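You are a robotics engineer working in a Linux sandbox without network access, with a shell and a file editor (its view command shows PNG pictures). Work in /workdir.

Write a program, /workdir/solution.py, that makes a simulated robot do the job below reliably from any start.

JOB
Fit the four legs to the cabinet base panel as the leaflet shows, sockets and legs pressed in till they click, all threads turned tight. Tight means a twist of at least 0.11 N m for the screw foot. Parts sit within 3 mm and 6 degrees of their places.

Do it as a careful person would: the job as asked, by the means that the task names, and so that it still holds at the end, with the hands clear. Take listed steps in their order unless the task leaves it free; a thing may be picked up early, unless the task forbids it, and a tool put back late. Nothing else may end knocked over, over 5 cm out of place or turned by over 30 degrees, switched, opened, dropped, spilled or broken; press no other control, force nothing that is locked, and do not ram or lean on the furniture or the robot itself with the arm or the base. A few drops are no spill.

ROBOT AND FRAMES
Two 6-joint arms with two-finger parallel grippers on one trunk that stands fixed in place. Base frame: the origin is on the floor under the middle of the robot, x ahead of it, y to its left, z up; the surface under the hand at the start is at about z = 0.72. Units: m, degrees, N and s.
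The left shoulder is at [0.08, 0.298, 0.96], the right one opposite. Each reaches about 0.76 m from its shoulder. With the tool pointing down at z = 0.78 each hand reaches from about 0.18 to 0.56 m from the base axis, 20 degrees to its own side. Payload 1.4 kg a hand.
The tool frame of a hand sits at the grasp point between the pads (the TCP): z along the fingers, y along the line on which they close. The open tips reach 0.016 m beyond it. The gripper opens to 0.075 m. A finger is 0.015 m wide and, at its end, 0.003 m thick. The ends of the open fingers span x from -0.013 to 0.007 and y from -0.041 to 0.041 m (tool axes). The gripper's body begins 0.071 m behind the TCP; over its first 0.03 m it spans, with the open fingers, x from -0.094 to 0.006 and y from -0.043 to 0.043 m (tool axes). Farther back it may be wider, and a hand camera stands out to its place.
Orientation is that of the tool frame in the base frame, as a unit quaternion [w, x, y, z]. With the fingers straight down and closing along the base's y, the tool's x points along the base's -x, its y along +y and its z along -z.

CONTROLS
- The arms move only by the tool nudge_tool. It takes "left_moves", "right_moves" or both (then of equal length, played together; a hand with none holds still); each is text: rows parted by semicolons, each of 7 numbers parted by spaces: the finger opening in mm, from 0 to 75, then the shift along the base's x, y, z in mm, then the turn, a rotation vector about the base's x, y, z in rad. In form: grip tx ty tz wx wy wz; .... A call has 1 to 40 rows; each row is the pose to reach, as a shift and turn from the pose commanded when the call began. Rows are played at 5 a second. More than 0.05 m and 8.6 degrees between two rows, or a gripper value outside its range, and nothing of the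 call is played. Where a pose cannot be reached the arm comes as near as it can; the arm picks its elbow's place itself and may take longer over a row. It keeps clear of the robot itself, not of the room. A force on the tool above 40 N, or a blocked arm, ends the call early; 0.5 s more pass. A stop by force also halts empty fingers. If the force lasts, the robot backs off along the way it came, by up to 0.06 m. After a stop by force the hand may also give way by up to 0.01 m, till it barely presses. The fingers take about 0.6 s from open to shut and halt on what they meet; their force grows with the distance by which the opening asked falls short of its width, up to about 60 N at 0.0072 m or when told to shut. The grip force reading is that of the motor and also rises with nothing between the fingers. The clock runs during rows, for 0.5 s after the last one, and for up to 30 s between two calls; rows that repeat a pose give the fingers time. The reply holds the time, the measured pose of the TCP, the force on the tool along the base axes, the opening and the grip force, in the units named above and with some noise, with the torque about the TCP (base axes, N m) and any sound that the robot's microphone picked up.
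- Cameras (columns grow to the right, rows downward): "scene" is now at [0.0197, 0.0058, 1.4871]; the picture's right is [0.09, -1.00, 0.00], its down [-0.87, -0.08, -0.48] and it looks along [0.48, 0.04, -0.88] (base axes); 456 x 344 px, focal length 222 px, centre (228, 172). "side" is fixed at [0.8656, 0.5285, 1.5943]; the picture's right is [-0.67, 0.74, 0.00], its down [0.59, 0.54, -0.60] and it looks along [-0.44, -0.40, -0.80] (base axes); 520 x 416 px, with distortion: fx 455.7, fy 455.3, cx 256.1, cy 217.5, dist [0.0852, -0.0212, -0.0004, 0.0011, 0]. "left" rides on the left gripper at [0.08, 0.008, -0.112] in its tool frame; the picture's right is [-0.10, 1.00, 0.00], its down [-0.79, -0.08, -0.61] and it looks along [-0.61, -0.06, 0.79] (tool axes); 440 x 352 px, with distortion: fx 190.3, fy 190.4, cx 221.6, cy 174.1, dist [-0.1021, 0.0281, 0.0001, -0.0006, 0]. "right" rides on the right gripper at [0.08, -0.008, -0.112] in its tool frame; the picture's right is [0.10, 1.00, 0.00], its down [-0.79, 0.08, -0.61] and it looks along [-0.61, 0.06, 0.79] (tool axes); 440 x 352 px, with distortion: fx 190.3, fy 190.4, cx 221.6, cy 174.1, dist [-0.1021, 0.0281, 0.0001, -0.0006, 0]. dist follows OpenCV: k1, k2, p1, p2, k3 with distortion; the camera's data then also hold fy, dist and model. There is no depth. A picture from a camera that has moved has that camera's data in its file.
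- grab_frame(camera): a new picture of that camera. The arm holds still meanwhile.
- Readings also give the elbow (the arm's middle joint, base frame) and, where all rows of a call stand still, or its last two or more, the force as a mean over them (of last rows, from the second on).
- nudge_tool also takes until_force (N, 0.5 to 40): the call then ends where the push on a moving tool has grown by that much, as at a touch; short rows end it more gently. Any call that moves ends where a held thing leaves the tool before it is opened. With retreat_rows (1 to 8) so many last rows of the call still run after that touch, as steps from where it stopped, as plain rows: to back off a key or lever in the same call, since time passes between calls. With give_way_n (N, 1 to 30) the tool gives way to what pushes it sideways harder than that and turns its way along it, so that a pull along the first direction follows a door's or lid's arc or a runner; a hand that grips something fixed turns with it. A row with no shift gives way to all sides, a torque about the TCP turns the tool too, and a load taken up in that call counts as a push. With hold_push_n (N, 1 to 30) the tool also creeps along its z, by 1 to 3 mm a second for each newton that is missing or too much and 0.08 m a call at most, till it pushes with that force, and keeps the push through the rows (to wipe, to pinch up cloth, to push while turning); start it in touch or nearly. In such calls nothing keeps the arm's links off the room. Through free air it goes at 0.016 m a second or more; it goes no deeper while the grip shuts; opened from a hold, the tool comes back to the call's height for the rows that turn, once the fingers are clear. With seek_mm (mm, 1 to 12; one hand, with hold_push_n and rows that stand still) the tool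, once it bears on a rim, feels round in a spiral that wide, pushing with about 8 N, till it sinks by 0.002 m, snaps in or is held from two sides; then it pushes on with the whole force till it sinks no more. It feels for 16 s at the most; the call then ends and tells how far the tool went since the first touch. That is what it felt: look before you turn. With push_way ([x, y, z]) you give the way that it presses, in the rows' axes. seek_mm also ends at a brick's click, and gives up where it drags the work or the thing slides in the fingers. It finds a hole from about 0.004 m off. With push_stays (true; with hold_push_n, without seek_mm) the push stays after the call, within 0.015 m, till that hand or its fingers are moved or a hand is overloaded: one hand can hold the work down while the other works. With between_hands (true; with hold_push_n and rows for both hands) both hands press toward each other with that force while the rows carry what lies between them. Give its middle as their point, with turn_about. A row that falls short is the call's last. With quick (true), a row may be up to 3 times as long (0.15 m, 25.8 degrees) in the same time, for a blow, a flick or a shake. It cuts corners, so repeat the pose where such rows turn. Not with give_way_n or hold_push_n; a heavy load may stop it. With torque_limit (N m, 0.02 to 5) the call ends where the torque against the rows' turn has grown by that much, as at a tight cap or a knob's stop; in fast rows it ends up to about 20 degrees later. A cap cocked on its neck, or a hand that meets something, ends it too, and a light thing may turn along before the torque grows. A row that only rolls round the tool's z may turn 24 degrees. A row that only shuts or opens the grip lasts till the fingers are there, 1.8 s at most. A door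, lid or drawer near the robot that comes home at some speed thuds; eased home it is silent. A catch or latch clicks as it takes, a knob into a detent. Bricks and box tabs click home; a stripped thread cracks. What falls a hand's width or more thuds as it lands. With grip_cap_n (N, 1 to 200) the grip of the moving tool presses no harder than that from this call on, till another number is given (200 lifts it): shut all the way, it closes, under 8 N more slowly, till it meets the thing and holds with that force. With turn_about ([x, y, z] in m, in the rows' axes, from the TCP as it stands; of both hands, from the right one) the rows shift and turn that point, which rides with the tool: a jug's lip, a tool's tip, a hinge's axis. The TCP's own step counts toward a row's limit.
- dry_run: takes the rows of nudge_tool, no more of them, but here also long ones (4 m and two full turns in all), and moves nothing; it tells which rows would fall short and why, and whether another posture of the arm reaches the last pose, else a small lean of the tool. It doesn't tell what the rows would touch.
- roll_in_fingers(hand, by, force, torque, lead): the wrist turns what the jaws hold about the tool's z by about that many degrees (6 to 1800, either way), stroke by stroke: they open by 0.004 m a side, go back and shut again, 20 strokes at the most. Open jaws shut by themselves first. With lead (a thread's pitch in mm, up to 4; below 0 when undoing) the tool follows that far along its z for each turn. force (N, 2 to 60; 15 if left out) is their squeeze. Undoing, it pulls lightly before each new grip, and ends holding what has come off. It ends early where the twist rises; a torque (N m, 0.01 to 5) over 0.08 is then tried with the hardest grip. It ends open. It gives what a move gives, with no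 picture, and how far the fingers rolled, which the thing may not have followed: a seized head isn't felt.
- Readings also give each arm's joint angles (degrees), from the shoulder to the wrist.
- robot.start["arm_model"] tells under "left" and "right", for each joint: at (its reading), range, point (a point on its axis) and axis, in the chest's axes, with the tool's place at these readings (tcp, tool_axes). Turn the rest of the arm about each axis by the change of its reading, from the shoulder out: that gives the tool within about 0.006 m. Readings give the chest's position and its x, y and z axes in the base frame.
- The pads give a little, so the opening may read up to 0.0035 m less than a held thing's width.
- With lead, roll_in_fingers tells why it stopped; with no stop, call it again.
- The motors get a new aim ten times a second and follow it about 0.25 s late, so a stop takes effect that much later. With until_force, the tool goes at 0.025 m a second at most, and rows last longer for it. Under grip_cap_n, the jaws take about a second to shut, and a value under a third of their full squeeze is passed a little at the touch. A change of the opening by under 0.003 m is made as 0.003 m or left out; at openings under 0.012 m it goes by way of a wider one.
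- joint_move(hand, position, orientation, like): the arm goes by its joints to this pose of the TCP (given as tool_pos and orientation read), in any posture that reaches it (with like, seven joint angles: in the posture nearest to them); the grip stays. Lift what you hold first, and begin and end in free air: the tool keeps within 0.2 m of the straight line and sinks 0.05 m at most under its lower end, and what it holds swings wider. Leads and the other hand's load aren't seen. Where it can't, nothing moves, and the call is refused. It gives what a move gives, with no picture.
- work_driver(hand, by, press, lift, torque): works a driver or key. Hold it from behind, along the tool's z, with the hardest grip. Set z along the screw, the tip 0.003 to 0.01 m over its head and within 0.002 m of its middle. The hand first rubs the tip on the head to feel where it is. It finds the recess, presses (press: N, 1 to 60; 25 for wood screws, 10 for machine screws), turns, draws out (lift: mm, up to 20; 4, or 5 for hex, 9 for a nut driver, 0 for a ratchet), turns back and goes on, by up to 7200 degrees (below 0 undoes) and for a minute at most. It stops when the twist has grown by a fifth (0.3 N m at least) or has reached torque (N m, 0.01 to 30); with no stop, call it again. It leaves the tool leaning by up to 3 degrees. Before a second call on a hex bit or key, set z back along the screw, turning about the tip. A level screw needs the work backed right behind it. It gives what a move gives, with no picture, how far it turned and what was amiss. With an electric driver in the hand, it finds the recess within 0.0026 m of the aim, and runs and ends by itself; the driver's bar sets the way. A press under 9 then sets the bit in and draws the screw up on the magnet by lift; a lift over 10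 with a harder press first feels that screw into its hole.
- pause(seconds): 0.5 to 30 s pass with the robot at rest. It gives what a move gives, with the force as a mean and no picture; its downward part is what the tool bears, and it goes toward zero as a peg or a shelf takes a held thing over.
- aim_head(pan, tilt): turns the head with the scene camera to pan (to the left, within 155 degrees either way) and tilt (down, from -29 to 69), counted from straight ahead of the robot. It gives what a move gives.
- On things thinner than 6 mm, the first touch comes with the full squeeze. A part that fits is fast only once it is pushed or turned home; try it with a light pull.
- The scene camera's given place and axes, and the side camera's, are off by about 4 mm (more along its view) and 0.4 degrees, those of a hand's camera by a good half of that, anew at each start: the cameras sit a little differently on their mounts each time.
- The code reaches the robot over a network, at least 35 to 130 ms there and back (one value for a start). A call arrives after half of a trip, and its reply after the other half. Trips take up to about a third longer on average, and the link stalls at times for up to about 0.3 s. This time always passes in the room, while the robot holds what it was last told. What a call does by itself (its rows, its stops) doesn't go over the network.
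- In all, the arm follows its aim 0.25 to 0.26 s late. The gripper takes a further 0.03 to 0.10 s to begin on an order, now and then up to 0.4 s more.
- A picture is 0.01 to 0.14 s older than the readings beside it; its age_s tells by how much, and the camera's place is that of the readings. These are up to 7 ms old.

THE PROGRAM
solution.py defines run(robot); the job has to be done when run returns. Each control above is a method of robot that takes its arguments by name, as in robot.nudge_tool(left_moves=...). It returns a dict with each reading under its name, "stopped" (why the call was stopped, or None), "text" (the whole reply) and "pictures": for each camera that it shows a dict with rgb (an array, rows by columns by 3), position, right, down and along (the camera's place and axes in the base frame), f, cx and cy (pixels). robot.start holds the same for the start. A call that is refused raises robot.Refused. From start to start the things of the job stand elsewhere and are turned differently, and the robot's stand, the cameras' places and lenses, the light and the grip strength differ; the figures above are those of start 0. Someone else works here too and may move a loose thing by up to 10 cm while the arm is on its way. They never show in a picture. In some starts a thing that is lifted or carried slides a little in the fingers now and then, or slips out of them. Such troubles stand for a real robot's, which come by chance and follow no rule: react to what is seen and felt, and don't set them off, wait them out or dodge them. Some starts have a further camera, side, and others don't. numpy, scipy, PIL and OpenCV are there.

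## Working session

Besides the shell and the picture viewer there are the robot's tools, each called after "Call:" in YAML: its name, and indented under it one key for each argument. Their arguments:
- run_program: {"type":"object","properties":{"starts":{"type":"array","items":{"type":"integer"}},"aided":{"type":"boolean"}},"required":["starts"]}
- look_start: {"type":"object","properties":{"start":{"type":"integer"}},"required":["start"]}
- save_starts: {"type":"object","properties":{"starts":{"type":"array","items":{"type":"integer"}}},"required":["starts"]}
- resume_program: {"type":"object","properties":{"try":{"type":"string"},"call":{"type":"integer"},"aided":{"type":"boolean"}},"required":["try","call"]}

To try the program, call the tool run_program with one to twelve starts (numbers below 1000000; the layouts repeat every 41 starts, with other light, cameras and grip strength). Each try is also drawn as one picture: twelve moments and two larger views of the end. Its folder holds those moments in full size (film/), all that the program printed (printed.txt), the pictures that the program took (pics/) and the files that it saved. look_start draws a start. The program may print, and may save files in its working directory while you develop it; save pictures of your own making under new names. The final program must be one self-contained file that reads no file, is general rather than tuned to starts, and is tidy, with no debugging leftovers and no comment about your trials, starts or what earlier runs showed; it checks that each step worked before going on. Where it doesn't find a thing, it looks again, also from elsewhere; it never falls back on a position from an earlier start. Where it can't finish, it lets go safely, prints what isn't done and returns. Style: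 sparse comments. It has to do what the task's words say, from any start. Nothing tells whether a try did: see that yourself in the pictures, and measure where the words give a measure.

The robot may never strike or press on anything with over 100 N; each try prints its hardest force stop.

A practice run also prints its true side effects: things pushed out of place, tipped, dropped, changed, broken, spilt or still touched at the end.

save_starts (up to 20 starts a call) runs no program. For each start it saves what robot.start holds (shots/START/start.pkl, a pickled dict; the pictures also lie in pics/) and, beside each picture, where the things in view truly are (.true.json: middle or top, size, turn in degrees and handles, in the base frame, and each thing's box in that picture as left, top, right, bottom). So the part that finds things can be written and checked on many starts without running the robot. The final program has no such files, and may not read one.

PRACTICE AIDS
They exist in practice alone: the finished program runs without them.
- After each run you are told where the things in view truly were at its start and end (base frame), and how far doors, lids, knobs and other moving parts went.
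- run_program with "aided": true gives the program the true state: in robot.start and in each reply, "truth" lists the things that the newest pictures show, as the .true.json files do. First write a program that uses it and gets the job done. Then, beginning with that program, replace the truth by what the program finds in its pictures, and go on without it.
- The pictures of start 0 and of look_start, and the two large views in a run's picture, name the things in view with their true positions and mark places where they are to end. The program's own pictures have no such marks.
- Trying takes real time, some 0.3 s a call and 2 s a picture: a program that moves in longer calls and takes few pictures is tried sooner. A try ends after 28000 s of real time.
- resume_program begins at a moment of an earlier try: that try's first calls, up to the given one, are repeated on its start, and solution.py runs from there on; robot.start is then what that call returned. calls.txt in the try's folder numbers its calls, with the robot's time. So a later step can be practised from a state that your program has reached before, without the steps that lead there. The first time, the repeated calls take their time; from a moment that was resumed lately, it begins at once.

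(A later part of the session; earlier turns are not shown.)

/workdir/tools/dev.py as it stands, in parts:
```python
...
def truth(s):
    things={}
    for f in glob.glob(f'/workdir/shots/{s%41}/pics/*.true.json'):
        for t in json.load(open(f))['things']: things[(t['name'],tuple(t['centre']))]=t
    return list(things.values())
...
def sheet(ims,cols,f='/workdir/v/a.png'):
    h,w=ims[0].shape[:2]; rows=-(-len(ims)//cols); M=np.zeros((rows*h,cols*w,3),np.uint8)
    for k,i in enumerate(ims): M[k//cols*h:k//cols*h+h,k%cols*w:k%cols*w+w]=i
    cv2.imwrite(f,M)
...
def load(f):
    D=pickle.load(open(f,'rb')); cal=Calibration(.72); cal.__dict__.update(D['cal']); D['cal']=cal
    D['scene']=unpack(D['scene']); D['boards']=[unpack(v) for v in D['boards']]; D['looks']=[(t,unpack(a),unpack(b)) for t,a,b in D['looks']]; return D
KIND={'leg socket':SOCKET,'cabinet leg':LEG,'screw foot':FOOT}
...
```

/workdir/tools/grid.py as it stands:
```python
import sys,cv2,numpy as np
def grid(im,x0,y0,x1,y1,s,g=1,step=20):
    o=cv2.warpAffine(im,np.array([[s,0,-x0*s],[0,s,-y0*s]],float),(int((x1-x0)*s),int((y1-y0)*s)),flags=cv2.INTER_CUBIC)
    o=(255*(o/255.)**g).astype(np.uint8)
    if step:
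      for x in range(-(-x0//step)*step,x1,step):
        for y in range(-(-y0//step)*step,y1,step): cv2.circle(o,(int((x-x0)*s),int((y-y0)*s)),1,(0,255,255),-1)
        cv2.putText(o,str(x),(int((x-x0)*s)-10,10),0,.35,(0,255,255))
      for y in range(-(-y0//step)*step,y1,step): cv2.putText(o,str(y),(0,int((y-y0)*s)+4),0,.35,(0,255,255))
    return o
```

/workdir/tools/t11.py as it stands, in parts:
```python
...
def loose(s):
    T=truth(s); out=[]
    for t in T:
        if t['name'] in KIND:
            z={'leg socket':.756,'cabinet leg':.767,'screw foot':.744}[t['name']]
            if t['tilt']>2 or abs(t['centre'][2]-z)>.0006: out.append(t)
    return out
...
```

```bash
cd /workdir; cat src/e_arm.py src/f_hands.py src/f_survey.py
```

```text
# ---------------------------------------------------------------- arms

class Setback(Exception):
    """A step did not work; the job goes on after a new look."""


OPEN = 0.075
FLIPPED = spin(np.pi, 1)
ROBOT_BED = Body(Shape('bed', [Solid((0.3, 0.46), -0.3, 0)], [loop(ring(4), 0, 1)], ANY), shift(-0.135, 0, 0.875))


def blend(A, B, f):
    return nudged(A, np.multiply.outer(f, gap(A, B)))


def finer(poses, length, angle):
    """The poses after the first, with enough between them to keep to these steps."""
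    out = []
    for A, B in zip(poses, poses[1:]):
        d = gap(A, B)
        n = int(max(np.linalg.norm(d[:3]) / length, np.linalg.norm(d[3:]) / angle)) + 1
        out += list(blend(A, B, np.arange(1, n + 1) / n))
    return out


class Arm:
    def __init__(self, rig, side):
        self.rig, self.side, start = rig, side, rig.robot.start
        self.chain = Chain(start['arm_model'][side], np.array(start['chest position']))
        self.outward = 1 if side == 'left' else -1
        self.given_mount = inv(self.read) @ camera_pose(start['pictures'][side])
        self.mount = true_mount(start['pictures'][side], self.given_mount, self.opening)
        self.grip, self.held, self.parked = OPEN, None, False

    @property
    def read(self):
        return frame(from_quaternion(self.reading('orientation')), self.reading('tool_pos'))

    @property
    def pose(self):
        return self.rig.calibration.true_pose(self.side, self.chain, self.read)

    @property
    def opening(self):
        return self.reading('gripper_width')

    def reading(self, name):
        return np.array(self.rig.last[f'{self.side}_{name}'], float)

    def to_read(self, pose):
        return self.rig.calibration.read_pose(self.side, self.chain, pose)

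    def joints(self, pose):
        return self.chain.inverse(self.to_read(pose))

    def strain(self, pose):
        """Cost of a posture, high near the joints' limits and infinite beyond them."""
        q = self.joints(pose)
        cost = np.maximum(1 - self.chain.slack(q) / (25 * RAD), 0) ** 2
        return np.where(self.chain.slack(q) > 0, cost, np.inf)

    def outline(self, opening=None, held=None):
        held = held or self.held
        points = hand_points(self.grip if opening is None else opening)
        return points if held is None else np.vstack([points, carry(held.pose, held.shape.corners)])

    def play(self, reads, grips=None, **options):
        """Run poses (as the arm reads them) as the rows of one call."""
        start = self.read
        grips = np.broadcast_to(self.grip if grips is None else grips, len(reads))
        rows = '; '.join(' '.join(f'{v:.5f}' for v in (1000 * g, *gap(start, T) * np.repeat([1000, 1], 3)))
                         for T, g in zip(reads, grips))
        reply = self.rig.call('nudge_tool', **{f'{self.side}_moves': rows}, **options)
        self.grip, self.parked = float(grips[-1]), False
        moved = gap(start, self.read)
        self.rig.calibration.fade(self.side, np.linalg.norm(moved[:3]) + 0.15 * np.linalg.norm(moved[3:]))
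        return reply

    def follow(self, reads, step=0.045, grip=None, **options):
        rows = finer([self.read] + list(reads), step, 8 * RAD)
        while rows:
            reply = self.play(rows[:20], grip, **options)
            if reply['stopped'] or len(rows) <= 20:
                return reply
            rows = finer([self.read] + rows[20:], step + 0.003, 8.4 * RAD)

    def line(self, *poses, **options):
        return self.follow([self.to_read(T) for T in poses], **options)

    def settle(self, pose, within=0.0006):
        for _ in range(4):
            miss = gap(self.pose, pose)
            if np.linalg.norm(miss[:3]) < within and np.linalg.norm(miss[3:]) < 0.5 * RAD:
                break
            self.line(pose, step=0.01)

    def set_grip(self, opening, **options):
        return self.play([self.read], opening, **options)

    def route(self, goal):
        """Joint-space path to the goal that keeps clear of everything, by way of raised postures if need be."""
        def raised(q, k):
            return np.clip(q + np.array([0, -9, 0, 9, 0, 0]) * k * RAD, *self.chain.LIMITS)

        def clearance(q):
            tools = self.rig.calibration.true_pose(self.side, self.chain, self.chain.forward(q)[0])
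            return self.rig.clearance(carry(tools, outline)).min(-1)

        outline = self.outline(max(self.grip, self.opening))
        first, last = self.chain.inverse(self.read), self.joints(goal)
        ends = clearance(np.array([first, last])) - 0.003
        best = (-np.inf, None)
        for a, b in ((0, 0), (1, 0), (0, 1), (1, 1), (2, 1), (1, 2), (2, 2), (3, 3), (4, 4)):
            stops = [first] + [raised(q, k) for q, k in ((first, a), (last, b)) if k] + [last]
            path = np.vstack([np.linspace(p, q, int(np.abs(q - p).max() / (2 * RAD)) + 2)[1:] for p, q in zip(stops, stops[1:])])
            away = np.abs(path[:, None] - [first, last]).max(-1)
            spare = (clearance(path) - np.minimum((ends + 0.04 * away).min(1), 0.025)).min()
            best = max(best, (spare, path), key=lambda option: option[0])
            if spare > 0:
                break
        if best[0] < -0.015:
            raise Setback('no clear way for the hand')
        return self.chain.forward(best[1])[0]

    def travel(self, goal, grip=None):
        for other in self.rig.arms:
            if other is not self:
                other.park()
        path, rows = self.route(goal), [self.read]
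        for T, ahead in zip(path, path[1:]):
            d = gap(rows[-1], ahead)
            if np.linalg.norm(d[:3]) > 0.04 or np.linalg.norm(d[3:]) > 7.9 * RAD:
                rows.append(T)
        reply = self.follow(rows[1:] + [path[-1]], grip=grip)
        if np.linalg.norm(self.pose[:3, 3] - goal[:3, 3]) > 0.02:
            raise Setback(f"the {self.side} hand stopped on its way ({reply['stopped']})")

    def park(self):
        if not self.parked:
            self.parked = True
            try:
                self.travel(shift(*self.chain.base + [0.05, 0.19 * self.outward, 0.04]) @ spin(self.outward * 70 * RAD) @ FLIPPED)
            finally:
                self.parked = True

    def look(self):
        """Take a picture and refine the calibration with the slabs in it."""
        calibration = self.rig.calibration
        view = View(self.rig.call('grab_frame', camera=self.side)['pictures'][self.side])
        read = view.pose @ inv(self.given_mount)

        def locate():
            view.tool = calibration.true_pose(self.side, self.chain, read)
            view.pose = view.tool @ self.mount
            view.held = [Body(self.held.shape, view.tool @ self.held.pose)] if self.held else []

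        locate()
        view.block_gripper(view.tool, self.opening)
        slopes = calibration.arm_slopes(self.side, self.chain, read, view.eye)
        view.support = calibration.absorb(view, locate, slopes, self.rig.parts)
        return view

    def viewpoint(self, target, distance, earlier=(), lean=25 * RAD):
        """Cost and tool pose for seeing a point ahead of the fingertips, from another side than the earlier views."""
        axes = leaning(ball_of_axes(12 * RAD, 48 * RAD))[:, None]
        tools = (frame(axes) @ spin(np.arange(0, 360, 15) * RAD) @ FLIPPED).reshape(-1, 4, 4)
        sight = rotate(tools @ self.mount, unit(np.array([0, -0.42, 1])))
        tools[:, :3, 3] = target - distance * sight - rotate(tools, self.mount[:3, 3])
        cost = self.strain(tools) + ((angle_between(sight, -UP) - lean) / (20 * RAD)) ** 2
        cost += 0.3 * np.abs(self.joints(tools) - self.chain.inverse(self.read))[:, 3:].max(1)
        for view in earlier:
            cost += 4 * np.maximum(1 - angle_between(sight, target - view.eye) / (40 * RAD), 0)
        best = np.argsort(cost)[:250]
        room = self.rig.clearance(carry(tools[best], self.outline())).min(1)
        cost = np.where(room > 0.02, cost[best], np.inf)
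        for body in self.rig.calibration.slabs() + self.rig.parts:
            if body.distance(target) > 0.012:
                cost += 3 * body.hides(target + 0 * sight[best], target - distance * sight[best])
        return cost.min(), tools[best[cost.argmin()]]

    def look_at(self, target, distance, earlier=(), lean=25 * RAD):
        for farther in (1, 1.25, 1.6):
            cost, tool = self.viewpoint(target, distance * farther, earlier, lean)
            if np.isfinite(cost):
                self.travel(tool)
                return self.look()
        raise Setback('no place to look from')


class Rig:
    """The robot with what it knows of the table."""

    def __init__(self, robot):
        self.robot, self.last = robot, robot.start
        self.calibration = Calibration(0.72)
        self.parts, self.clutter = [], None
        self.arms = [Arm(self, 'left'), Arm(self, 'right')]

    def call(self, name, **arguments):
        reply = getattr(self.robot, name)(**arguments)
        if 'left_tool_pos' in reply:
            self.last = reply
        return reply

    def clearance(self, P, skip=()):
        """Distance of points from the table and all that stands on it."""
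        height = P[..., 2] - self.calibration.table
        room = np.minimum(height, ROBOT_BED.distance(P))
        low, high = P.reshape(-1, 3).min(0), P.reshape(-1, 3).max(0)
        for body in self.calibration.slabs() + self.parts:
            apart = np.linalg.norm(body.middle - np.clip(body.middle, low, high))
            if body not in skip and apart < body.shape.radius + 0.04:
                near = np.abs(P - body.middle).max(-1) < body.shape.radius + 0.04
                room[near] = np.minimum(room[near], body.distance(P[near]))
        if not self.calibration.known[0]:
            return np.minimum(room, height - 0.12)
        panel = self.calibration.slab(0)
        foot = carry(panel.pose, PANEL.corners)[:, 0].max() + 0.015
        leaflet = np.maximum.reduce([0.92 * (foot - P[..., 0]) + 0.39 * height, height - 0.28,
                                     np.abs(P[..., 1] - panel.middle[1]) - 0.31])
        room = np.minimum(room, leaflet)
        if self.clutter is not None:
            room = np.minimum(room, self.clutter(P, height))
        return room

    def overview(self):
        """A picture of the whole table with the arms out of the way, and the slabs found in it."""
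        for arm in self.arms:
            arm.park()
        if np.abs(np.array(self.last['head pan, tilt']) - [0, 60]).max() > 1:
            self.call('aim_head', pan=0, tilt=60)
        calibration = self.calibration
        view = View(self.call('grab_frame', camera='scene')['pictures']['scene'])
        given, slopes = view.pose, np.eye(76)[calibration.HEAD]

        def locate():
            view.pose = nudged(given, calibration.x[calibration.HEAD])

        locate()
        for i in range(3):
            calibration.loosen(i, 0.002, 1 * RAD)
        shares = calibration.absorb(view, locate, slopes, self.parts)
        lost = [i for i in range(3) if i not in shares or shares[i][0] < 0.55 * shares[i][1]]
        if lost:
            places = find_slabs(view, calibration.table)
            for i in lost:
                calibration.place_slab(i, places[i])
            shares = calibration.absorb(view, locate, slopes, [])
        view.support = shares
        return view


# ---------------------------------------------------------------- grasps

PAD = np.array([-0.003, 0.0, 0.006])
AZIMUTHS, PITCHES = np.arange(0, 360, 10) * RAD, np.arange(-20, 91, 5) * RAD
WIDTH = {SOCKET: 0.046, LEG: 2 * TUBE, FOOT: 2 * DISC}
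DEPTH = {SOCKET: 0.010, LEG: 0.016, FOOT: 0.002}


def grasp(shape, azimuth, pitch):
    """The tool's pose in the part's frame; the fingers close across the part's axis."""
    return shift(z=-DEPTH[shape]) @ spin(azimuth) @ FLIPPED @ spin(-np.asarray(pitch), 1) @ shift(*-PAD)


def all_grasps(shape):
    return grasp(shape, AZIMUTHS[None], PITCHES[:, None])


def hand_cost(arm, tools, opening, heights):
    """Cost of coming straight down onto these tool poses with the fingers this far open."""
    points = hand_points(opening)
    need = 0.001 + np.clip(0.004 - points[:, 2], 0, 0.1) * 0.08
    cost = np.max([arm.strain(shift(z=h) @ tools) for h in (0, max(heights))], 0)
    for h in heights:
        live = np.isfinite(cost)
        if live.any():
            spare = (arm.rig.clearance(carry(shift(z=h) @ tools[live], points)) - need).min(-1)
            cost[live] += np.where(spare > 0, 0.3 * np.maximum(1 - spare / 0.004, 0), np.inf)
    return cost


def held_prior(guess, spread):
    def prior(pose):
        miss = gap(guess, pose) / spread
        return miss
    return prior


# ---------------------------------------------------------------- finding things

def blur_where(values, mask, size):
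    weights = mask.astype(np.float32)
    total = cv2.GaussianBlur(weights, (0, 0), size) + 1e-6
    return cv2.GaussianBlur(np.atleast_3d(values) * weights[..., None], (0, 0), size).reshape(*mask.shape, -1) / total[..., None]


def disc(radius):
    return cv2.getStructuringElement(cv2.MORPH_ELLIPSE, (2 * max(1, round(radius)) + 1,) * 2)


class Scan:
    """What a picture shows besides the bare table, the slabs and the parts already known."""

    def __init__(self, view, calibration, parts):
        self.view, self.table, self.slabs = view, calibration.table, calibration.slabs()
        pixels = np.stack(np.indices(view.grey.shape)[::-1], -1)
        P = self.ground = view.on_level(pixels, self.table).reshape(*view.grey.shape, 3)
        self.scale = view.focal[0] / (1.15 * (view.eye[2] - self.table))
        panel = self.slabs[0]
        back = carry(panel.pose, PANEL.corners)[:, 0].max()
        region = (view.free > 0) & (np.abs(P[..., :2] - [0.45, 0]) < [0.33, 0.9]).all(-1)
        region &= (angle_between(view.eye - P, UP) < 55 * RAD) & ~ROBOT_BED.hides(P, view.eye, -0.01)
        region &= (P[..., 0] < back + 0.035) | (np.abs(P[..., 1] - panel.middle[1]) > 0.25)
        self.region = region.copy()
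        for part in parts + view.held:
            region &= cv2.dilate(view.cover_body(part), disc(0.005 * self.scale)) == 0
        covered = [cv2.dilate(view.cover_body(slab), disc(0.003 * self.scale)) > 0 for slab in self.slabs]
        tops = [cv2.erode(view.cover([carry(slab.pose, slab.shape.corners[4:])]), disc(0.003 * self.scale)) > 0
                for slab in self.slabs]
        bare = region & ~np.any(covered, 0)
        tones = cv2.GaussianBlur(np.dstack([np.log(view.grey + 8), view.tones[..., 1] / (view.grey + 8)]), (0, 0), 0.002 * self.scale)
        from_slabs = np.min([slab.distance(P) for slab in self.slabs], 0)

        ground, plain = self.background(tones, bare, bare & (from_slabs < 0.15), 0.06)
        miss = tones - ground
        self.foreign = self.large(bare & (from_slabs > 0.05) & (np.linalg.norm(miss, axis=-1) > 0.2))
        region &= ~self.foreign
        self.dark = region * np.maximum(-miss[..., 0] - 1.5 * np.abs(miss[..., 1]), 0)
        shade = np.where(miss[..., 0] < 0, 0.7 * np.exp(-from_slabs / 0.02), 0)
        self.odd = (bare & region) * np.maximum(np.linalg.norm(miss, axis=-1) - shade - 0.04, 0)
        for slab, top, allow in zip(self.slabs, tops, (0.08, 0.25, 0.25)):
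            top &= region
            miss = tones - self.background(tones, top, top, allow)[0]
            self.odd[top] = 0.7 * np.maximum(np.linalg.norm(miss, axis=-1) - allow, 0)[top]

    def background(self, tones, surface, typical, spread):
        usual = np.median(tones[typical], 0) if typical.any() else np.zeros(2)
        plain = surface & (np.abs(tones - usual) < [0.4, 0.15]).all(-1)
        for size in (0.06, 0.035):
            smooth = usual + blur_where(tones - usual, plain, size * self.scale)
            plain &= np.linalg.norm(tones - smooth, axis=-1) < 1.5 * spread
        return smooth, plain

    def large(self, mask):
        """The pieces of the mask that are too big to be parts: other things and the floor."""
        mask = cv2.morphologyEx(mask.astype(np.uint8), cv2.MORPH_OPEN, disc(0.004 * self.scale))
        count, labels = cv2.connectedComponents(mask)
        out = np.zeros_like(mask)
        for k in range(1, count):
            if np.ptp(self.ground[labels == k], axis=0).max() > 0.2:
                wide = cv2.morphologyEx((labels == k).astype(np.uint8), cv2.MORPH_CLOSE, disc(0.02 * self.scale))
                out |= cv2.morphologyEx(wide, cv2.MORPH_OPEN, disc(0.03 * self.scale))
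        return cv2.dilate(out, disc(0.012 * self.scale)) > 0

    def spots(self, dark):
        """(strength, place) of likely dark parts, or of likely parts of any tone."""
        if dark:
            score = cv2.GaussianBlur(np.minimum(self.dark, 1.0).astype(np.float32), (0, 0), 0.011 * self.scale) / 0.35
        else:
            score = cv2.GaussianBlur(np.minimum(self.odd, 0.3).astype(np.float32), (0, 0), 0.016 * self.scale) / 0.05
        peaks = np.argwhere((score >= cv2.dilate(score, disc(0.025 * self.scale))) & (score > 1))
        found = []
        for row, column in peaks:
            place = self.view.on_level([column, row], self.table + 0.022)[0]
            for slab in self.slabs:
                above = self.view.on_level([column, row], slab.pose[2, 3] + 0.018)[0]
                if (np.abs(carry(inv(slab.pose), above)[:2]) < slab.shape.half).all():
                    place = above
            found.append((score[row, column], place))
        return sorted(found, key=lambda spot: -spot[0])
```

```bash
cd /workdir; cat tools/x_log.py tools/x_help.py tools/x_exp.py tools/dev.py tools/t11.py tools/t12.py tools/show.py tools/build.py
```

```text
class Logged:
    def __init__(self, robot):
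        self.robot, self.start, self.Refused, self.log, self.offset = robot, robot.start, robot.Refused, [('start', {}, robot.start)], 0

    @property
    def count(self):
        return self.offset + len(self.log) - 1

    def __getattr__(self, name):
        def call(**k):
            try:
                o = getattr(self.robot, name)(**k)
            except self.Refused as e:
                self.log.append((name, k, str(e)))
                raise
            self.log.append((name, k, o))
            return o
        return call


def _named():
    return {k: v for k, v in globals().items() if isinstance(v, (Shape, type)) and getattr(v, '__module__', None) == __name__}


def _dump(thing, path):
    import pickle
    names = {id(v): k for k, v in _named().items()}

    class P(pickle.Pickler):
        def persistent_id(self, o):
            return 'robot' if isinstance(o, Logged) else names.get(id(o))

        def reducer_override(self, o):
            if isinstance(o, View):
                d = {k: v for k, v in vars(o).items() if k not in ('grey', 'tones', 'maps', 'rgb')}
                return (View, (dict(rgb=o.rgb.astype(np.uint8), f=1, cx=0, cy=0, right=[1, 0, 0], down=[0, 1, 0], along=[0, 0, 1], position=[0, 0, 0]),), d)
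            if id(type(o)) in names:
                return (object.__new__, (type(o),), vars(o)) if not isinstance(o, Exception) else NotImplemented
            return NotImplemented
    with open(path, 'wb') as f:
        P(f).dump(thing)


def _load(path, robot=None):
    import pickle

    class U(pickle.Unpickler):
        def persistent_load(self, k):
            return robot if k == 'robot' else globals()[k]
    return U(open(path, 'rb')).load()


def checkpoint(rig, name='', **more):
    _dump((rig, more), f'state_{rig.robot.count}.pkl')
    print(f'[checkpoint {name}: call {rig.robot.count}, t={rig.last["time_s"]:.0f}]')


def restore(robot, folder, call):
    robot.offset = call
    return _load(f'/workdir/runs/{folder}/state_{call}.pkl', robot)


def logged(job):
    def run(robot):
        import pickle
        np.set_printoptions(suppress=True, precision=2, linewidth=200)
        r = Logged(robot)
        try:
            job(r)
        finally:
            pickle.dump(r.log, open('log.pkl', 'wb'))
    return run


def mm(T):
    return np.r_[T[:3, 3] * 1000, rotvec(T) / RAD].round(1)


def mg(A, B):
    return (gap(A, B) * np.repeat([1000, 1 / RAD], 3)).round(1)


def brief(arm, r):
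    s = arm.side
    keys = [k for k in r if k not in ('text', 'pictures', 'truth', 'stopped', 'time_s') and not k.startswith(('left', 'right', 'chest', 'head'))]
    print('  t', r.get('time_s'), 'stop', r['stopped'], 'F', r.get(s + '_contact_force'), 'M', r.get(s + '_moment'), 'w', r.get(s + '_gripper_width'), r.get(s + '_grasp_force'), {k: r[k] for k in keys})


VIEWS = []


def snap(arm, label, bodies=()):
    v = arm.look()
    VIEWS.append((label, v, [Body(b.shape, b.pose) for b in bodies]))
    return v


def refit(arm, label):
    v = arm.look()
    body, v.held = v.held[0], []
    guess = arm.held.pose

    def prior(pose):
        P = inv(v.tool) @ pose
        return np.r_[gap(guess, P) / np.repeat([0.0015, 3 * RAD], 3), carry(P, -DEPTH[body.shape] * UP)[1] / 0.0005, P[1, 2] / (1 * RAD)]
    s = fit_body(body, [v], arm.rig.calibration.slabs() + arm.rig.parts, prior)
    arm.held = Body(body.shape, inv(v.tool) @ body.pose)
    print(label, 'in hand change', mg(guess, arm.held.pose), 'support', s.round(), {k: np.round(x) for k, x in v.support.items()})
    VIEWS.append((label, v, [body]))
    return v


def take(rig, arm, part, seat):
    cal = rig.calibration
    a = arm.look_at(part.middle, 0.2)
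    b = arm.look_at(part.middle, 0.2, [a])
    p0 = part.pose
    others = cal.slabs() + [p for p in rig.parts if p is not part]
    print('support', fit_body(part, [a, b], others, reaches=(8, 5, 3, 2, 2)), mg(p0, part.pose))
    VIEWS.extend([('a', a, [Body(part.shape, part.pose)]), ('b', b, [Body(part.shape, part.pose)])])
    G = all_grasps(part.shape)
    opening = WIDTH[part.shape] + 0.016
    pick = hand_cost(arm, part.pose @ G, opening, (0, 0.015, 0.04))
    place = hand_cost(arm, seat @ G, opening, (0, 0.04))
    n = len(AZIMUTHS)
    turns = (0, n // 2) if part.shape is SOCKET else range(n)
    cost = np.array([pick + np.roll(place, -k, 1) for k in turns]) + (PITCHES[:, None] / (40 * RAD)) ** 2
    k, i, j = np.unravel_index(cost.argmin(), cost.shape)
    print('grasp', cost.min(), PITCHES[i] / RAD, AZIMUTHS[j] / RAD, pick[i, j])
    tool = part.pose @ G[i, j]
    arm.travel(shift(z=0.04) @ tool, grip=opening)
    v = arm.look()
    p0 = part.pose
    print('support', fit_body(part, [a, b, v], others), mg(p0, part.pose))
    VIEWS.append(('pre', v, [Body(part.shape, part.pose)]))
    tool = part.pose @ G[i, j]
    arm.line(tool, step=0.012)
    arm.settle(tool)
    print('at grasp', mg(tool, arm.pose))
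    snap(arm, 'at', [part])
    brief(arm, arm.set_grip(0))
    rig.parts.remove(part)
    arm.held = Body(part.shape, inv(arm.pose) @ part.pose)
    print('in hand', mg(inv(G[i, j]), arm.held.pose))
    brief(arm, arm.line(shift(z=0.04) @ arm.pose, step=0.012))
    for k_ in (1, 2):
        cal.loosen(k_, 0.002, 1 * RAD)
    refit(arm, 'lifted')
    return seat @ spin(AZIMUTHS[turns[k]])


def over(arm, seat, enter):
    arm.travel(shift(z=enter + 0.025) @ seat @ inv(arm.held.pose))
    refit(arm, 'hover')
    arm.line(shift(z=enter + 0.004) @ seat @ inv(arm.held.pose), step=0.01)
    refit(arm, 'near')
    arm.settle(shift(z=enter + 0.003) @ seat @ inv(arm.held.pose))
    print('miss', mg(seat, arm.pose @ arm.held.pose))



def close_views(arm, target, n=3, distance=0.11, lean=68, label='close'):
    out = []
    axes = leaning(ball_of_axes(10 * RAD, 70 * RAD))[:, None]
    for k in range(n):
        tools = (frame(axes) @ spin(np.arange(0, 360, 15) * RAD) @ FLIPPED).reshape(-1, 4, 4)
        sight = rotate(tools @ arm.mount, unit(np.array([0, -0.5, 1])))
        tools[:, :3, 3] = target - distance * sight - rotate(tools, arm.mount[:3, 3])
        cost = arm.strain(tools) + ((angle_between(sight, -UP) - lean * RAD) / (10 * RAD)) ** 2
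        for view in out:
            cost += 6 * np.maximum(1 - angle_between(sight, target - view.eye) / (50 * RAD), 0)
        best = np.argsort(cost)[:400]
        room = arm.rig.clearance(carry(tools[best], arm.outline())).min(1)
        cost = np.where(room > 0.012, cost[best], np.inf)
        if not np.isfinite(cost.min()):
            print('no view'); break
        arm.travel(tools[best[cost.argmin()]])
        v = arm.look(); out.append(v)
        print('view lean', angle_between(target - v.eye, -UP) / RAD, {k: np.round(x) for k, x in v.support.items()})
        VIEWS.append((label, v, [p for p in arm.rig.parts if np.linalg.norm((p.middle - target)[:2]) < 0.02]))
    return out


def experiment(job):
    def wrapped(robot):
        try:
            job(robot)
        finally:
            _dump(VIEWS, 'views.pkl')
    return logged(wrapped)


def seek(arm, seat, force=30, wide=4):
    r = arm.play([arm.read] * 3, hold_push_n=force, seek_mm=wide, push_way=[0, 0, -1])
    brief(arm, r)
    print('miss', mg(seat, arm.pose @ arm.held.pose))
    arm.rig.calibration.jolt(arm.side)
    arm.rig.calibration.loosen(0, 0.001, 0.3 * RAD)
    return r


def let_go(arm, pose):
    brief(arm, arm.play([shift(z=0.001) @ arm.read] * 2))
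    shape = arm.held.shape
    brief(arm, arm.set_grip(WIDTH[shape] + 0.016))
    arm.held = None
    part = Body(shape, pose)
    arm.rig.parts.append(part)
    arm.line(shift(z=0.05) @ arm.pose, step=0.012)
    arm.rig.calibration.jolt(arm.side)
    return part


def truths(rig, name):
    t = rig.robot.log[-1][2]['truth']
    t = t['things'] if isinstance(t, dict) else t
    print([(x['centre'], x['yaw'], x['tilt'], x['foot_top_z']) for x in t if name in x['name']])


def foot_truth(rig, arm, near):
    r = rig.call('grab_frame', camera=arm.side)
    t = r['truth']
    t = t['things'] if isinstance(t, dict) else t
    print('   truth', [(x['name'][-4:], x['centre'], x['yaw'], x['tilt']) for x in t if np.linalg.norm(np.array(x['centre'][:2]) - near[:2]) < 0.03 or 'panel' in x['name']])


def job(robot):
    rig, more = restore(robot, '012_start0', 123)
    cal, arm = rig.calibration, rig.arms[0]
    top = (arm.pose @ inv(grasp(FOOT, 0, 10 * RAD)))[:3, 3]
    start = arm.read
    total = 0
    for cap, n in ((15, 7), (30, 5), (60, 5)):
        arm.set_grip(0, grip_cap_n=cap)
        for k in range(n):
            s0 = arm.read
            r = arm.play([swing(-a * RAD * UP, s0[:3, 3]) @ s0 for a in (2, 4, 6, 8, 8, 8)])
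            print(cap, 'turned', round(-gap(start, arm.read)[5] / RAD, 1), r['left_moment'], r['left_gripper_width'], r['left_grasp_force'], r.get('heard'), r['stopped'], end='')
            t = rig.call('grab_frame', camera='left')['truth']
            t = t['things'] if isinstance(t, dict) else t
            print([x['yaw'] for x in t if np.linalg.norm(np.array(x['centre'][:2]) - top[:2]) < 0.03 or 'panel' in x['name']])


run = experiment(job)
import sys,pickle,json,glob,time
sys.path.insert(0,'/workdir'); sys.path.insert(0,'/workdir/tools')
from lib import *
from grid import grid
np.set_printoptions(suppress=True,precision=2,linewidth=200)
def truth(s):
    things={}
    for f in glob.glob(f'/workdir/shots/{s%41}/pics/*.true.json'):
        for t in json.load(open(f))['things']: things[(t['name'],tuple(t['centre']))]=t
    return list(things.values())
def start(s): return pickle.load(open(f'/workdir/shots/{s}/start.pkl','rb'))
def crop(view,bodies,centre,half,size=300,g=.7,others=[],label=''):
    u,v=view.pixels(centre); half=half*view.focal[0]/np.linalg.norm(centre-view.eye); s=size/(2*half)
    im=cv2.warpAffine(view.rgb[...,::-1]*(0.6+0.4*view.free[...,None]),np.array([[s,0,-(u-half)*s],[0,s,-(v-half)*s]]),(size,size),flags=cv2.INTER_CUBIC)
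    im=(255*(np.clip(im,0,255)/255)**g).astype(np.uint8)
    for b in bodies:
        e=view.visible(b.edges(view.eye),others)
        for q,st in zip(view.pixels(e[0]),e[3]):
            cv2.circle(im,tuple(np.round((q-[u-half,v-half])*s*4).astype(int).tolist()),4,(0,255,0) if st[0]>0 else (0,0,255) if st[0]<0 else (255,255,0),-1,shift=2)
    cv2.putText(im,label,(2,12),0,.42,(0,255,255))
    return im
def sheet(ims,cols,f='/workdir/v/a.png'):
    h,w=ims[0].shape[:2]; rows=-(-len(ims)//cols); M=np.zeros((rows*h,cols*w,3),np.uint8)
    for k,i in enumerate(ims): M[k//cols*h:k//cols*h+h,k%cols*w:k%cols*w+w]=i
    cv2.imwrite(f,M)
def unpack(d):
    v=View.__new__(View); v.__dict__.update(d); v.rgb=v.rgb.astype(np.float32); v.grey=v.rgb.mean(2); v.tones=np.dstack([v.grey,v.rgb[...,0]-v.rgb[...,2]]); return v
def load(f):
    D=pickle.load(open(f,'rb')); cal=Calibration(.72); cal.__dict__.update(D['cal']); D['cal']=cal
    D['scene']=unpack(D['scene']); D['boards']=[unpack(v) for v in D['boards']]; D['looks']=[(t,unpack(a),unpack(b)) for t,a,b in D['looks']]; return D
KIND={'leg socket':SOCKET,'cabinet leg':LEG,'screw foot':FOOT}
def rots(shape):
    R=leaning(ball_of_axes(12*RAD,(60 if shape is SOCKET else 180)*RAD))
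    return (R[:,None]@turn(np.outer(np.arange(0,180,15)*RAD,UP))).reshape(-1,3,3) if shape is SOCKET else R
from dev import *
def loose(s):
    T=truth(s); out=[]
    for t in T:
        if t['name'] in KIND:
            z={'leg socket':.756,'cabinet leg':.767,'screw foot':.744}[t['name']]
            if t['tilt']>2 or abs(t['centre'][2]-z)>.0006: out.append(t)
    return out
if __name__=='__main__':
  for s in range(9,40):
    p=[t for t in truth(s) if 'panel' in t['name']][0]
    print(s,p['centre'][:2],p['yaw'],' '.join(f"{t['name'].split()[1][0].upper()}({t['centre'][0]:.2f},{t['centre'][1]:.2f},{t['tilt']})" for t in loose(s)))
from dev import *
from t11 import loose
import os
def setup(s):
    st=start(s); T=truth(s); cal=Calibration(.72); v=View(st['pictures']['scene'])
    p=[t for t in T if 'panel' in t['name']][0]; B=sorted([t for t in T if 'parts board' in t['name']],key=lambda t:-t['centre'][1])
    if len(B)<2: return
    for i,t in enumerate([p]+B): cal.place_slab(i,[*t['centre'][:2],t['yaw']*RAD])
    hulls=[]
    for side in('left','right'):
        ch=Chain(st['arm_model'][side],np.array(st['chest position'])); R=frame(from_quaternion(st[side+'_orientation']),st[side+'_tool_pos'])
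        pts=ch.forward(ch.inverse(R))[1]; ball=.065*ball_of_axes(30*RAD,np.pi)
        hulls+=[np.vstack([a+ball,b+ball]) for a,b in zip(pts,pts[1:])]+[carry(R,hand_points(.085)*1.1)]
    v.free[cv2.dilate(v.cover(hulls),disc(3))>0]=0
    given=v.pose
    def locate(): v.pose=nudged(given,cal.x[cal.HEAD])
    for i in range(3): k=np.arange(1+3*i,4+3*i); cal.cov[k,k]=np.array([.001,.001,.5*RAD])**2
    cal.absorb(v,locate,np.eye(76)[cal.HEAD],[])
    L=loose(s); parts=[]
    for i in(1,2):
        for sh,S in BOARD_SLOTS:
            b=Body(sh,cal.slab(i).pose@S)
            if any(t['name'] in KIND and KIND[t['name']] is sh and t not in L and np.linalg.norm(b.middle-t['centre'])<.015 for t in T): parts.append(b)
    return v,cal,parts,L
ims=[]
for s in (map(int,sys.argv[1].split(',')) if len(sys.argv)>1 else range(40)):
    x=setup(s)
    if x is None: continue
    v,cal,parts,L=x; t0=time.time(); sc=Scan(v,cal,parts); txt=''
    L=[t for t in L if v.shows(v.pixels(np.array(t['centre'])))]
    for dark in(True,False):
        if not dark:
            sc=Scan(v,cal,parts+[Body(Shape('b',[Solid(.028,-.04,0)],[loop(ring(4),0,1)],ANY),shift(*np.array(t['centre'])+[0,0,.02])) for t in L if t['name']!='cabinet leg'])
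        sp=sc.spots(dark); want=[t for t in L if (t['name']!='cabinet leg')==dark]; hit=set()
        if not dark and not want and len(sys.argv)<2: continue
        txt+=' | '
        for score,p in sp[:7]:
            d=[np.linalg.norm(p-t['centre']) for t in want]
            if d and min(d)<.045: k=int(np.argmin(d)); hit.add(k); txt+=f"{want[k]['name'].split()[1][0].upper()}{score:.1f}/{min(d)*1000:.0f} "
            else: txt+=f'x{score:.1f} '
        txt+=''.join(f" MISSED{t['name'].split()[1][0].upper()}{t['centre'][:2]}" for k,t in enumerate(want) if k not in hit)
    print(s,txt)
    im=np.hstack([(v.rgb[...,::-1]*(1-.5*sc.foreign[...,None])).astype(np.uint8),cv2.applyColorMap(np.clip(sc.odd*600,0,255).astype(np.uint8),cv2.COLORMAP_INFERNO)])
    ims.append(cv2.resize(im,(800,310)))
sheet(ims[:8],2)
import sys
sys.path.insert(0,'/workdir/tools')
import dev, lib
from dev import *
exec(open('/workdir/tools/x_log.py').read(), vars(lib))
if __name__=='__main__':
    V=lib._load(f'/workdir/runs/{sys.argv[1]}/views.pkl')
    sel=[V[int(i)] for i in sys.argv[2].split(',')] if len(sys.argv)>2 and sys.argv[2]!='-' else V
    half=float(sys.argv[3]) if len(sys.argv)>3 else .06
    size=int(sys.argv[4]) if len(sys.argv)>4 else 380
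    ims=[]
    for label,v,bodies in sel:
        c=bodies[0].middle if bodies else carry(v.tool,[0,0,.02])
        ims.append(crop(v,bodies,c,half,size,label=label))
    sheet(ims,min(len(ims),1560//size))
import glob,sys
src=''.join(open(f).read() for f in sorted(glob.glob('/workdir/src/[a-y]_*.py')))
open('/workdir/lib.py','w').write(src)
if len(sys.argv)>1:
    extra=''.join(open(f).read() for f in sys.argv[1:] if f!='final')
    open('/workdir/solution.py','w').write(src+extra)
```

View /workdir/start0/pics/000_scene.png

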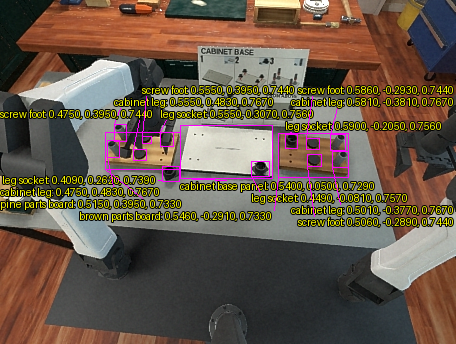

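```bash
cd /workdir; ls runs shots/0 shots/0/pics; cat shots/0/pics/*scene.true.json | head -c 3000; cat tools/x_data.py; python3 tools/t11.py | head -150
```

```text
runs:
002_start1
004_start0
005_start13
006_start16
006_start2
007_start0
008_start0
009_start0
010_start0
011_start0
012_start0
013_start0

shots/0:
pics
start.pkl

shots/0/pics:
000_left.json
000_left.png
000_left.true.json
000_right.json
000_right.png
000_right.true.json
000_scene.json
000_scene.png
000_scene.true.json
000_side.json
000_side.png
000_side.true.json
{"time_s": 0.0, "things": [{"name": "cabinet base panel", "centre": [0.54, 0.05, 0.729], "size": [0.36, 0.22, 0.018], "yaw": -90.0, "tilt": 0, "foot_top_z": [0.72, 0.738], "box": [180, 125, 272, 178]}, {"name": "leg socket", "centre": [0.409, 0.262, 0.739], "size": [0.056, 0.046, 0.038], "yaw": 123.0, "tilt": 0, "foot_top_z": [0.72, 0.758], "box": [162, 166, 179, 181]}, {"name": "leg socket", "centre": [0.555, 0.307, 0.756], "size": [0.056, 0.046, 0.038], "yaw": 0.0, "tilt": 0, "foot_top_z": [0.737, 0.775], "box": [160, 132, 173, 146]}, {"name": "leg socket", "centre": [0.59, -0.205, 0.756], "size": [0.056, 0.046, 0.038], "yaw": 177.0, "tilt": 0, "foot_top_z": [0.737, 0.775], "box": [285, 134, 297, 148]}, {"name": "leg socket", "centre": [0.449, -0.081, 0.757], "size": [0.056, 0.046, 0.038], "yaw": 128.0, "tilt": 0, "foot_top_z": [0.738, 0.776], "box": [251, 161, 269, 176]}, {"name": "cabinet leg", "centre": [0.475, 0.483, 0.767], "size": [0.032, 0.032, 0.085], "yaw": 0.0, "tilt": 0, "foot_top_z": [0.725, 0.81], "box": [107, 140, 119, 157]}, {"name": "cabinet leg", "centre": [0.555, 0.483, 0.767], "size": [0.032, 0.032, 0.085], "yaw": 0.0, "tilt": 0, "foot_top_z": [0.725, 0.81], "box": [114, 124, 126, 141]}, {"name": "cabinet leg", "centre": [0.581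, -0.381, 0.767], "size": [0.032, 0.032, 0.085], "yaw": 177.0, "tilt": 0, "foot_top_z": [0.725, 0.81], "box": [330, 134, 345, 150]}, {"name": "cabinet leg", "centre": [0.501, -0.377, 0.767], "size": [0.032, 0.032, 0.085], "yaw": 177.0, "tilt": 0, "foot_top_z": [0.725, 0.81], "box": [332, 151, 348, 167]}, {"name": "screw foot", "centre": [0.475, 0.395, 0.744], "size": [0.048, 0.048, 0.034], "yaw": 0.0, "tilt": 0, "foot_top_z": [0.727, 0.761], "box": [133, 149, 146, 160]}, {"name": "screw foot", "centre": [0.555, 0.395, 0.744], "size": [0.048, 0.048, 0.034], "yaw": 0.0, "tilt": 0, "foot_top_z": [0.727, 0.761], "box": [142, 136, 151, 143]}, {"name": "screw foot", "centre": [0.586, -0.293, 0.744], "size": [0.048, 0.048, 0.034], "yaw": 177.0, "tilt": 0, "foot_top_z": [0.727, 0.761], "box": [306, 138, 319, 149]}, {"name": "screw foot", "centre": [0.506, -0.289, 0.744], "size": [0.048, 0.048, 0.034], "yaw": 177.0, "tilt": 0, "foot_top_z": [0.727, 0.761], "box": [307, 154, 321, 166]}, {"name": "pine parts board", "centre": [0.515, 0.395, 0.733], "size": [0.16, 0.26, 0.027], "yaw": 0.0, "tilt": 0, "foot_top_z": [0.72, 0.747], "box": [105, 132, 180, 169]}, {"name": "brown parts board", "centre": [0.546, -0.291, 0.733], "size": [0.16, 0.26, 0.027], "yaw": 177.0, "tilt": 0, "foot_top_z": [0.72, 0.747], "box": [278, 133, 348, 177]}]}

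def job(robot):
    import pickle
    rig = Rig(robot)
    v = rig.overview()
    print(v.support)
    things = robot.log[-1][2]['truth']
    things = things['things'] if isinstance(things, dict) else things
    out = dict(scene=v, looks=[], boards=[], things=things)
    kinds = {'leg socket': SOCKET, 'cabinet leg': LEG, 'screw foot': FOOT}
    for arm, i in zip(rig.arms, (1, 2)):
        cal = rig.calibration
        t = carry(cal.slab(i).pose, [0, -0.08, 0])
        a = arm.look_at(t, 0.3); print(arm.side, {k: np.round(s) for k, s in a.support.items()})
        b = arm.look_at(cal.slab(i).pose[:3, 3], 0.25, [a]); print(arm.side, {k: np.round(s) for k, s in b.support.items()})
        out['boards'] += [a, b]
        for t in things:
            c = np.array(t['centre'])
            if t['name'] in kinds and (c[1] > cal.slab(0).middle[1]) == (i == 1):
                if min(np.linalg.norm(carry(cal.slab(i).pose @ T, s.middle) - c) for s, T in BOARD_SLOTS) > 0.018:
                    a = arm.look_at(c, 0.2)
                    b = arm.look_at(c, 0.2, [a])
                    out['looks'].append((t, a, b))
    out['cal'] = rig.calibration
    for v in [out['scene']] + out['boards'] + [v for l in out['looks'] for v in l[1:]]:
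        v.rgb = v.rgb.astype(np.uint8); v.grey = v.tones = None
    pack = lambda v: vars(v)
    pickle.dump(dict(scene=pack(out['scene']), boards=[pack(v) for v in out['boards']], looks=[(t, pack(a), pack(b)) for t, a, b in out['looks']],
                     things=things, cal=vars(rig.calibration)), open('data.pkl', 'wb'))


run = logged(job)
9 [0.547, -0.008] -89.0 S(0.41,0.27,26) S(0.62,0.25,26) S(0.47,-0.16,0)
10 [0.54, -0.05] -90.0 S(0.41,0.15,26) S(0.60,0.15,38) S(0.46,-0.20,0) L(0.28,0.28,90) F(0.62,0.29,55)
11 [0.53, -0.055] -90.0 S(0.40,0.24,0) S(0.45,-0.24,24) F(0.61,-0.38,55)
12 [0.547, -0.1] -88.0 S(0.41,0.15,28) S(0.39,-0.31,0) L(0.46,0.42,90) F(0.64,-0.43,0)
13 [0.49, 0.0] -90.0 S(0.33,0.21,0) S(0.39,-0.19,12)
14 [0.546, -0.107] -92.0 S(0.39,0.14,0) S(0.41,-0.21,26) L(0.34,-0.59,90)
15 [0.49, -0.05] -90.0 S(0.34,0.17,0) S(0.47,0.15,12) S(0.36,-0.26,37) L(0.46,0.45,0)
16 [0.54, 0.05] -90.0 S(0.40,0.36,0) S(0.56,0.25,11) S(0.62,-0.17,29) S(0.44,-0.14,24) L(0.54,-0.45,0) F(0.62,-0.26,56)
17 [0.54, -0.1] -90.0 S(0.39,0.17,0) S(0.39,-0.32,0) L(0.37,0.39,90)
18 [0.49, 0.0] -90.0 S(0.42,0.20,14) S(0.36,-0.18,29) F(0.57,0.33,55)
19 [0.542, -0.061] -92.0 S(0.40,0.20,0) S(0.41,-0.20,26)
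20 [0.473, -0.145] 86.0 S(0.35,0.15,0) S(0.42,-0.30,0) L(0.59,0.36,90) F(0.57,0.24,56)
21 [0.49, -0.1] -90.0 S(0.36,0.12,38) S(0.53,-0.30,14) S(0.38,-0.28,36)
22 [0.482, -0.155] -89.0 S(0.34,0.07,0) S(0.42,-0.30,0) L(0.61,0.32,90) F(0.56,-0.48,56)
23 [0.491, -0.093] -87.0 S(0.33,0.20,0) S(0.39,-0.26,36) L(0.45,-0.64,90) F(0.57,0.23,56) F(0.57,-0.47,56)
24 [0.54, -0.1] -90.0 S(0.41,0.11,29) S(0.45,-0.27,0) F(0.58,-0.61,55)
25 [0.54, 0.05] -90.0 S(0.39,0.34,0) S(0.62,0.28,7) S(0.60,-0.15,12) S(0.44,-0.15,12) F(0.58,-0.45,55)
26 [0.49, -0.1] -90.0 S(0.34,0.10,0) S(0.57,0.13,26) S(0.54,-0.31,13) S(0.35,-0.26,0) L(0.31,-0.57,90)
27 [0.49, -0.05] -90.0 S(0.34,0.18,0) S(0.34,-0.28,22) L(0.48,0.48,90) F(0.57,0.32,56)
28 [0.54, -0.096] -89.0 S(0.41,0.10,37) S(0.59,0.11,13) S(0.48,-0.20,0)
29 [0.54, -0.1] -90.0 S(0.42,0.10,48) S(0.46,-0.28,34) L(0.47,-0.64,90) F(0.38,-0.56,0)
30 [0.542, -0.061] -93.0 S(0.38,0.18,0) S(0.47,-0.16,0) L(0.42,-0.54,90)
31 [0.483, 0.004] -90.0 S(0.34,0.30,0) S(0.39,-0.19,22)
32 [0.54, 0.0] -90.0 S(0.41,0.20,46) S(0.61,-0.24,32) S(0.43,-0.14,36) F(0.62,0.32,55)
33 [0.54, 0.0] -90.0 S(0.39,0.31,0) S(0.62,0.21,39) S(0.42,-0.14,34) L(0.29,0.36,90)
34 [0.482, -0.165] -89.0 S(0.35,0.08,28) S(0.47,-0.64,48) S(0.42,-0.29,0) L(0.55,-0.65,90)
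35 [0.49, -0.05] -90.0 S(0.33,0.17,0) S(0.35,-0.15,26) L(0.66,0.40,90)
36 [0.479, -0.048] -90.0 S(0.37,0.21,31) S(0.38,-0.23,36) L(0.63,-0.49,90)
37 [0.476, -0.059] -94.0 S(0.38,-0.17,0)
38 [0.49, -0.05] -90.0 S(0.43,0.15,43) S(0.56,0.16,41) S(0.37,-0.26,34) L(0.55,-0.54,90) F(0.51,0.45,55)
39 [0.54, -0.1] -90.0 S(0.38,0.19,0) S(0.59,0.11,14) S(0.42,-0.30,18) L(0.66,0.36,90)
```

```bash
cd /workdir; python3 tools/build.py; cat > /tmp/a.py <<'E'
import sys; sys.path.insert(0,'/workdir/tools')
from dev import *
ims=[]
for r in ('006_start2','006_start16'):
    D=load(f'/workdir/runs/{r}/data.pkl')
    ims.append(cv2.resize(D['scene'].rgb[...,::-1].astype(np.uint8),(780,590),interpolation=cv2.INTER_CUBIC))
sheet(ims,2)
E
python3 /tmp/a.py; python3 - <<'E'
import sys; sys.path.insert(0,'/workdir/tools')
from dev import *
from t11 import loose
for s in range(0,9):
    p=[t for t in truth(s) if 'panel' in t['name']][0]
    print(s,p['centre'][:2],p['yaw'],' '.join(f"{t['name'].split()[1][0].upper()}({t['centre'][0]:.2f},{t['centre'][1]:.2f},{t['tilt']})" for t in loose(s)))
for s in range(40):
    T=truth(s)
    print(s,[(t['centre'][:2],t['yaw']) for t in T if 'parts board' in t['name']], set(t['name'] for t in T if t['name'] not in KIND and 'parts board' not in t['name'] and 'panel' not in t['name']))
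E
```

```text
0 [0.54, 0.05] -90.0 S(0.41,0.26,0) S(0.45,-0.08,0)
1 [0.54, 0.0] -90.0 S(0.38,0.29,0) S(0.60,0.20,12) S(0.59,-0.20,47) S(0.45,-0.14,0)
2 [0.423, -0.08] 180.0 S(0.35,0.27,0) S(0.54,0.15,46) S(0.36,-0.24,26) L(0.46,0.50,90) F(0.57,-0.36,56)
3 [0.489, -0.052] -89.0 S(0.34,0.27,26) S(0.51,-0.24,9) S(0.43,-0.16,0) L(0.28,-0.48,90) F(0.56,0.32,55)
4 [0.49, -0.05] -90.0 S(0.37,0.15,41) S(0.34,-0.15,0)
5 [0.49, -0.05] -90.0 S(0.33,0.22,0) S(0.53,-0.25,14) S(0.44,-0.18,0) L(0.34,0.38,90) F(0.57,-0.38,55)
6 [0.49, -0.05] -90.0 S(0.34,0.15,0) S(0.51,-0.25,43) S(0.41,-0.24,36) F(0.57,0.32,53)
7 [0.491, -0.043] -90.0 S(0.34,0.21,0) S(0.35,-0.16,26) L(0.49,-0.59,90) F(0.57,0.30,55) F(0.38,-0.55,56)
8 [0.49, -0.05] -90.0 S(0.33,0.27,0) S(0.40,-0.24,37) L(0.42,-0.57,90)
0 [([0.515, 0.395], 0.0), ([0.546, -0.291], 177.0)] set()
1 [([0.515, 0.345], 0.0), ([0.515, -0.345], 180.0)] set()
2 [([0.467, -0.375], -171.0), ([0.465, 0.3], -2.0)] set()
3 [([0.459, 0.337], -5.0), ([0.467, -0.398], -179.0)] set()
4 [([0.465, 0.295], 0.0), ([0.499, -0.383], -177.0)] set()
5 [([0.465, 0.295], 0.0)] {'blue plug'}
6 [([0.465, 0.295], 0.0), ([0.465, -0.395], -180.0)] set()
7 [([0.451, -0.389], 179.0), ([0.465, 0.295], 0.0)] set()
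8 [([0.465, -0.395], -180.0), ([0.465, 0.295], 0.0)] set()
9 [] {'green plug', 'blue plug'}
10 [([0.515, 0.295], 0.0), ([0.499, -0.397], -178.0)] set()
11 [([0.502, -0.399], 180.0), ([0.515, 0.295], 0.0)] {'blue plug'}
12 [] {'green plug', 'blue plug'}
13 [([0.465, 0.345], 0.0), ([0.465, -0.345], -180.0)] {'cabinet leaflet'}
14 [] {'green plug', 'blue plug'}
15 [([0.465, -0.395], 180.0), ([0.465, 0.295], 0.0)] {'cabinet leaflet'}
16 [([0.515, -0.295], -180.0), ([0.515, 0.395], 0.0)] set()
17 [([0.515, 0.245], 0.0), ([0.549, -0.439], -175.0)] set()
18 [([0.465, 0.345], 0.0), ([0.465, -0.345], -180.0)] set()
19 [([0.515, 0.295], 0.0), ([0.515, -0.395], -180.0)] set()
20 [] {'green plug', 'blue plug', 'lighting board'}
21 [([0.465, -0.445], -180.0), ([0.465, 0.245], 0.0)] set()
22 [] {'green plug', 'blue plug', 'lighting board'}
23 [] {'green plug', 'blue plug', 'lighting board'}
24 [([0.515, 0.245], 0.0), ([0.537, -0.444], -179.0)] set()
25 [([0.515, -0.295], -180.0), ([0.515, 0.395], 0.0)] set()
26 [([0.465, 0.245], 0.0), ([0.465, -0.445], 180.0)] set()
27 [([0.458, -0.386], -175.0)] {'green plug', 'blue plug'}
28 [([0.492, -0.438], -179.0)] {'blue plug'}
29 [([0.515, 0.245], 0.0), ([0.515, -0.445], -180.0)] set()
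30 [([0.514, 0.302], 1.0)] {'blue plug'}
31 [([0.465, -0.345], -180.0), ([0.465, 0.345], 0.0)] {'blue plug'}
32 [([0.504, -0.348], 178.0), ([0.515, 0.345], 0.0)] set()
33 [([0.539, -0.347], 178.0), ([0.515, 0.345], 0.0)] set()
34 [] {'green plug', 'blue plug', 'lighting board'}
35 [([0.465, 0.295], 0.0), ([0.478, -0.389], -172.0)] {'cabinet leaflet'}
36 [([0.465, 0.302], 4.0), ([0.465, -0.395], -180.0)] set()
37 [([0.465, 0.295], 0.0)] {'green plug', 'blue plug'}
38 [([0.465, 0.295], 0.0)] {'blue plug'}
39 [] {'green plug', 'blue plug'}
```

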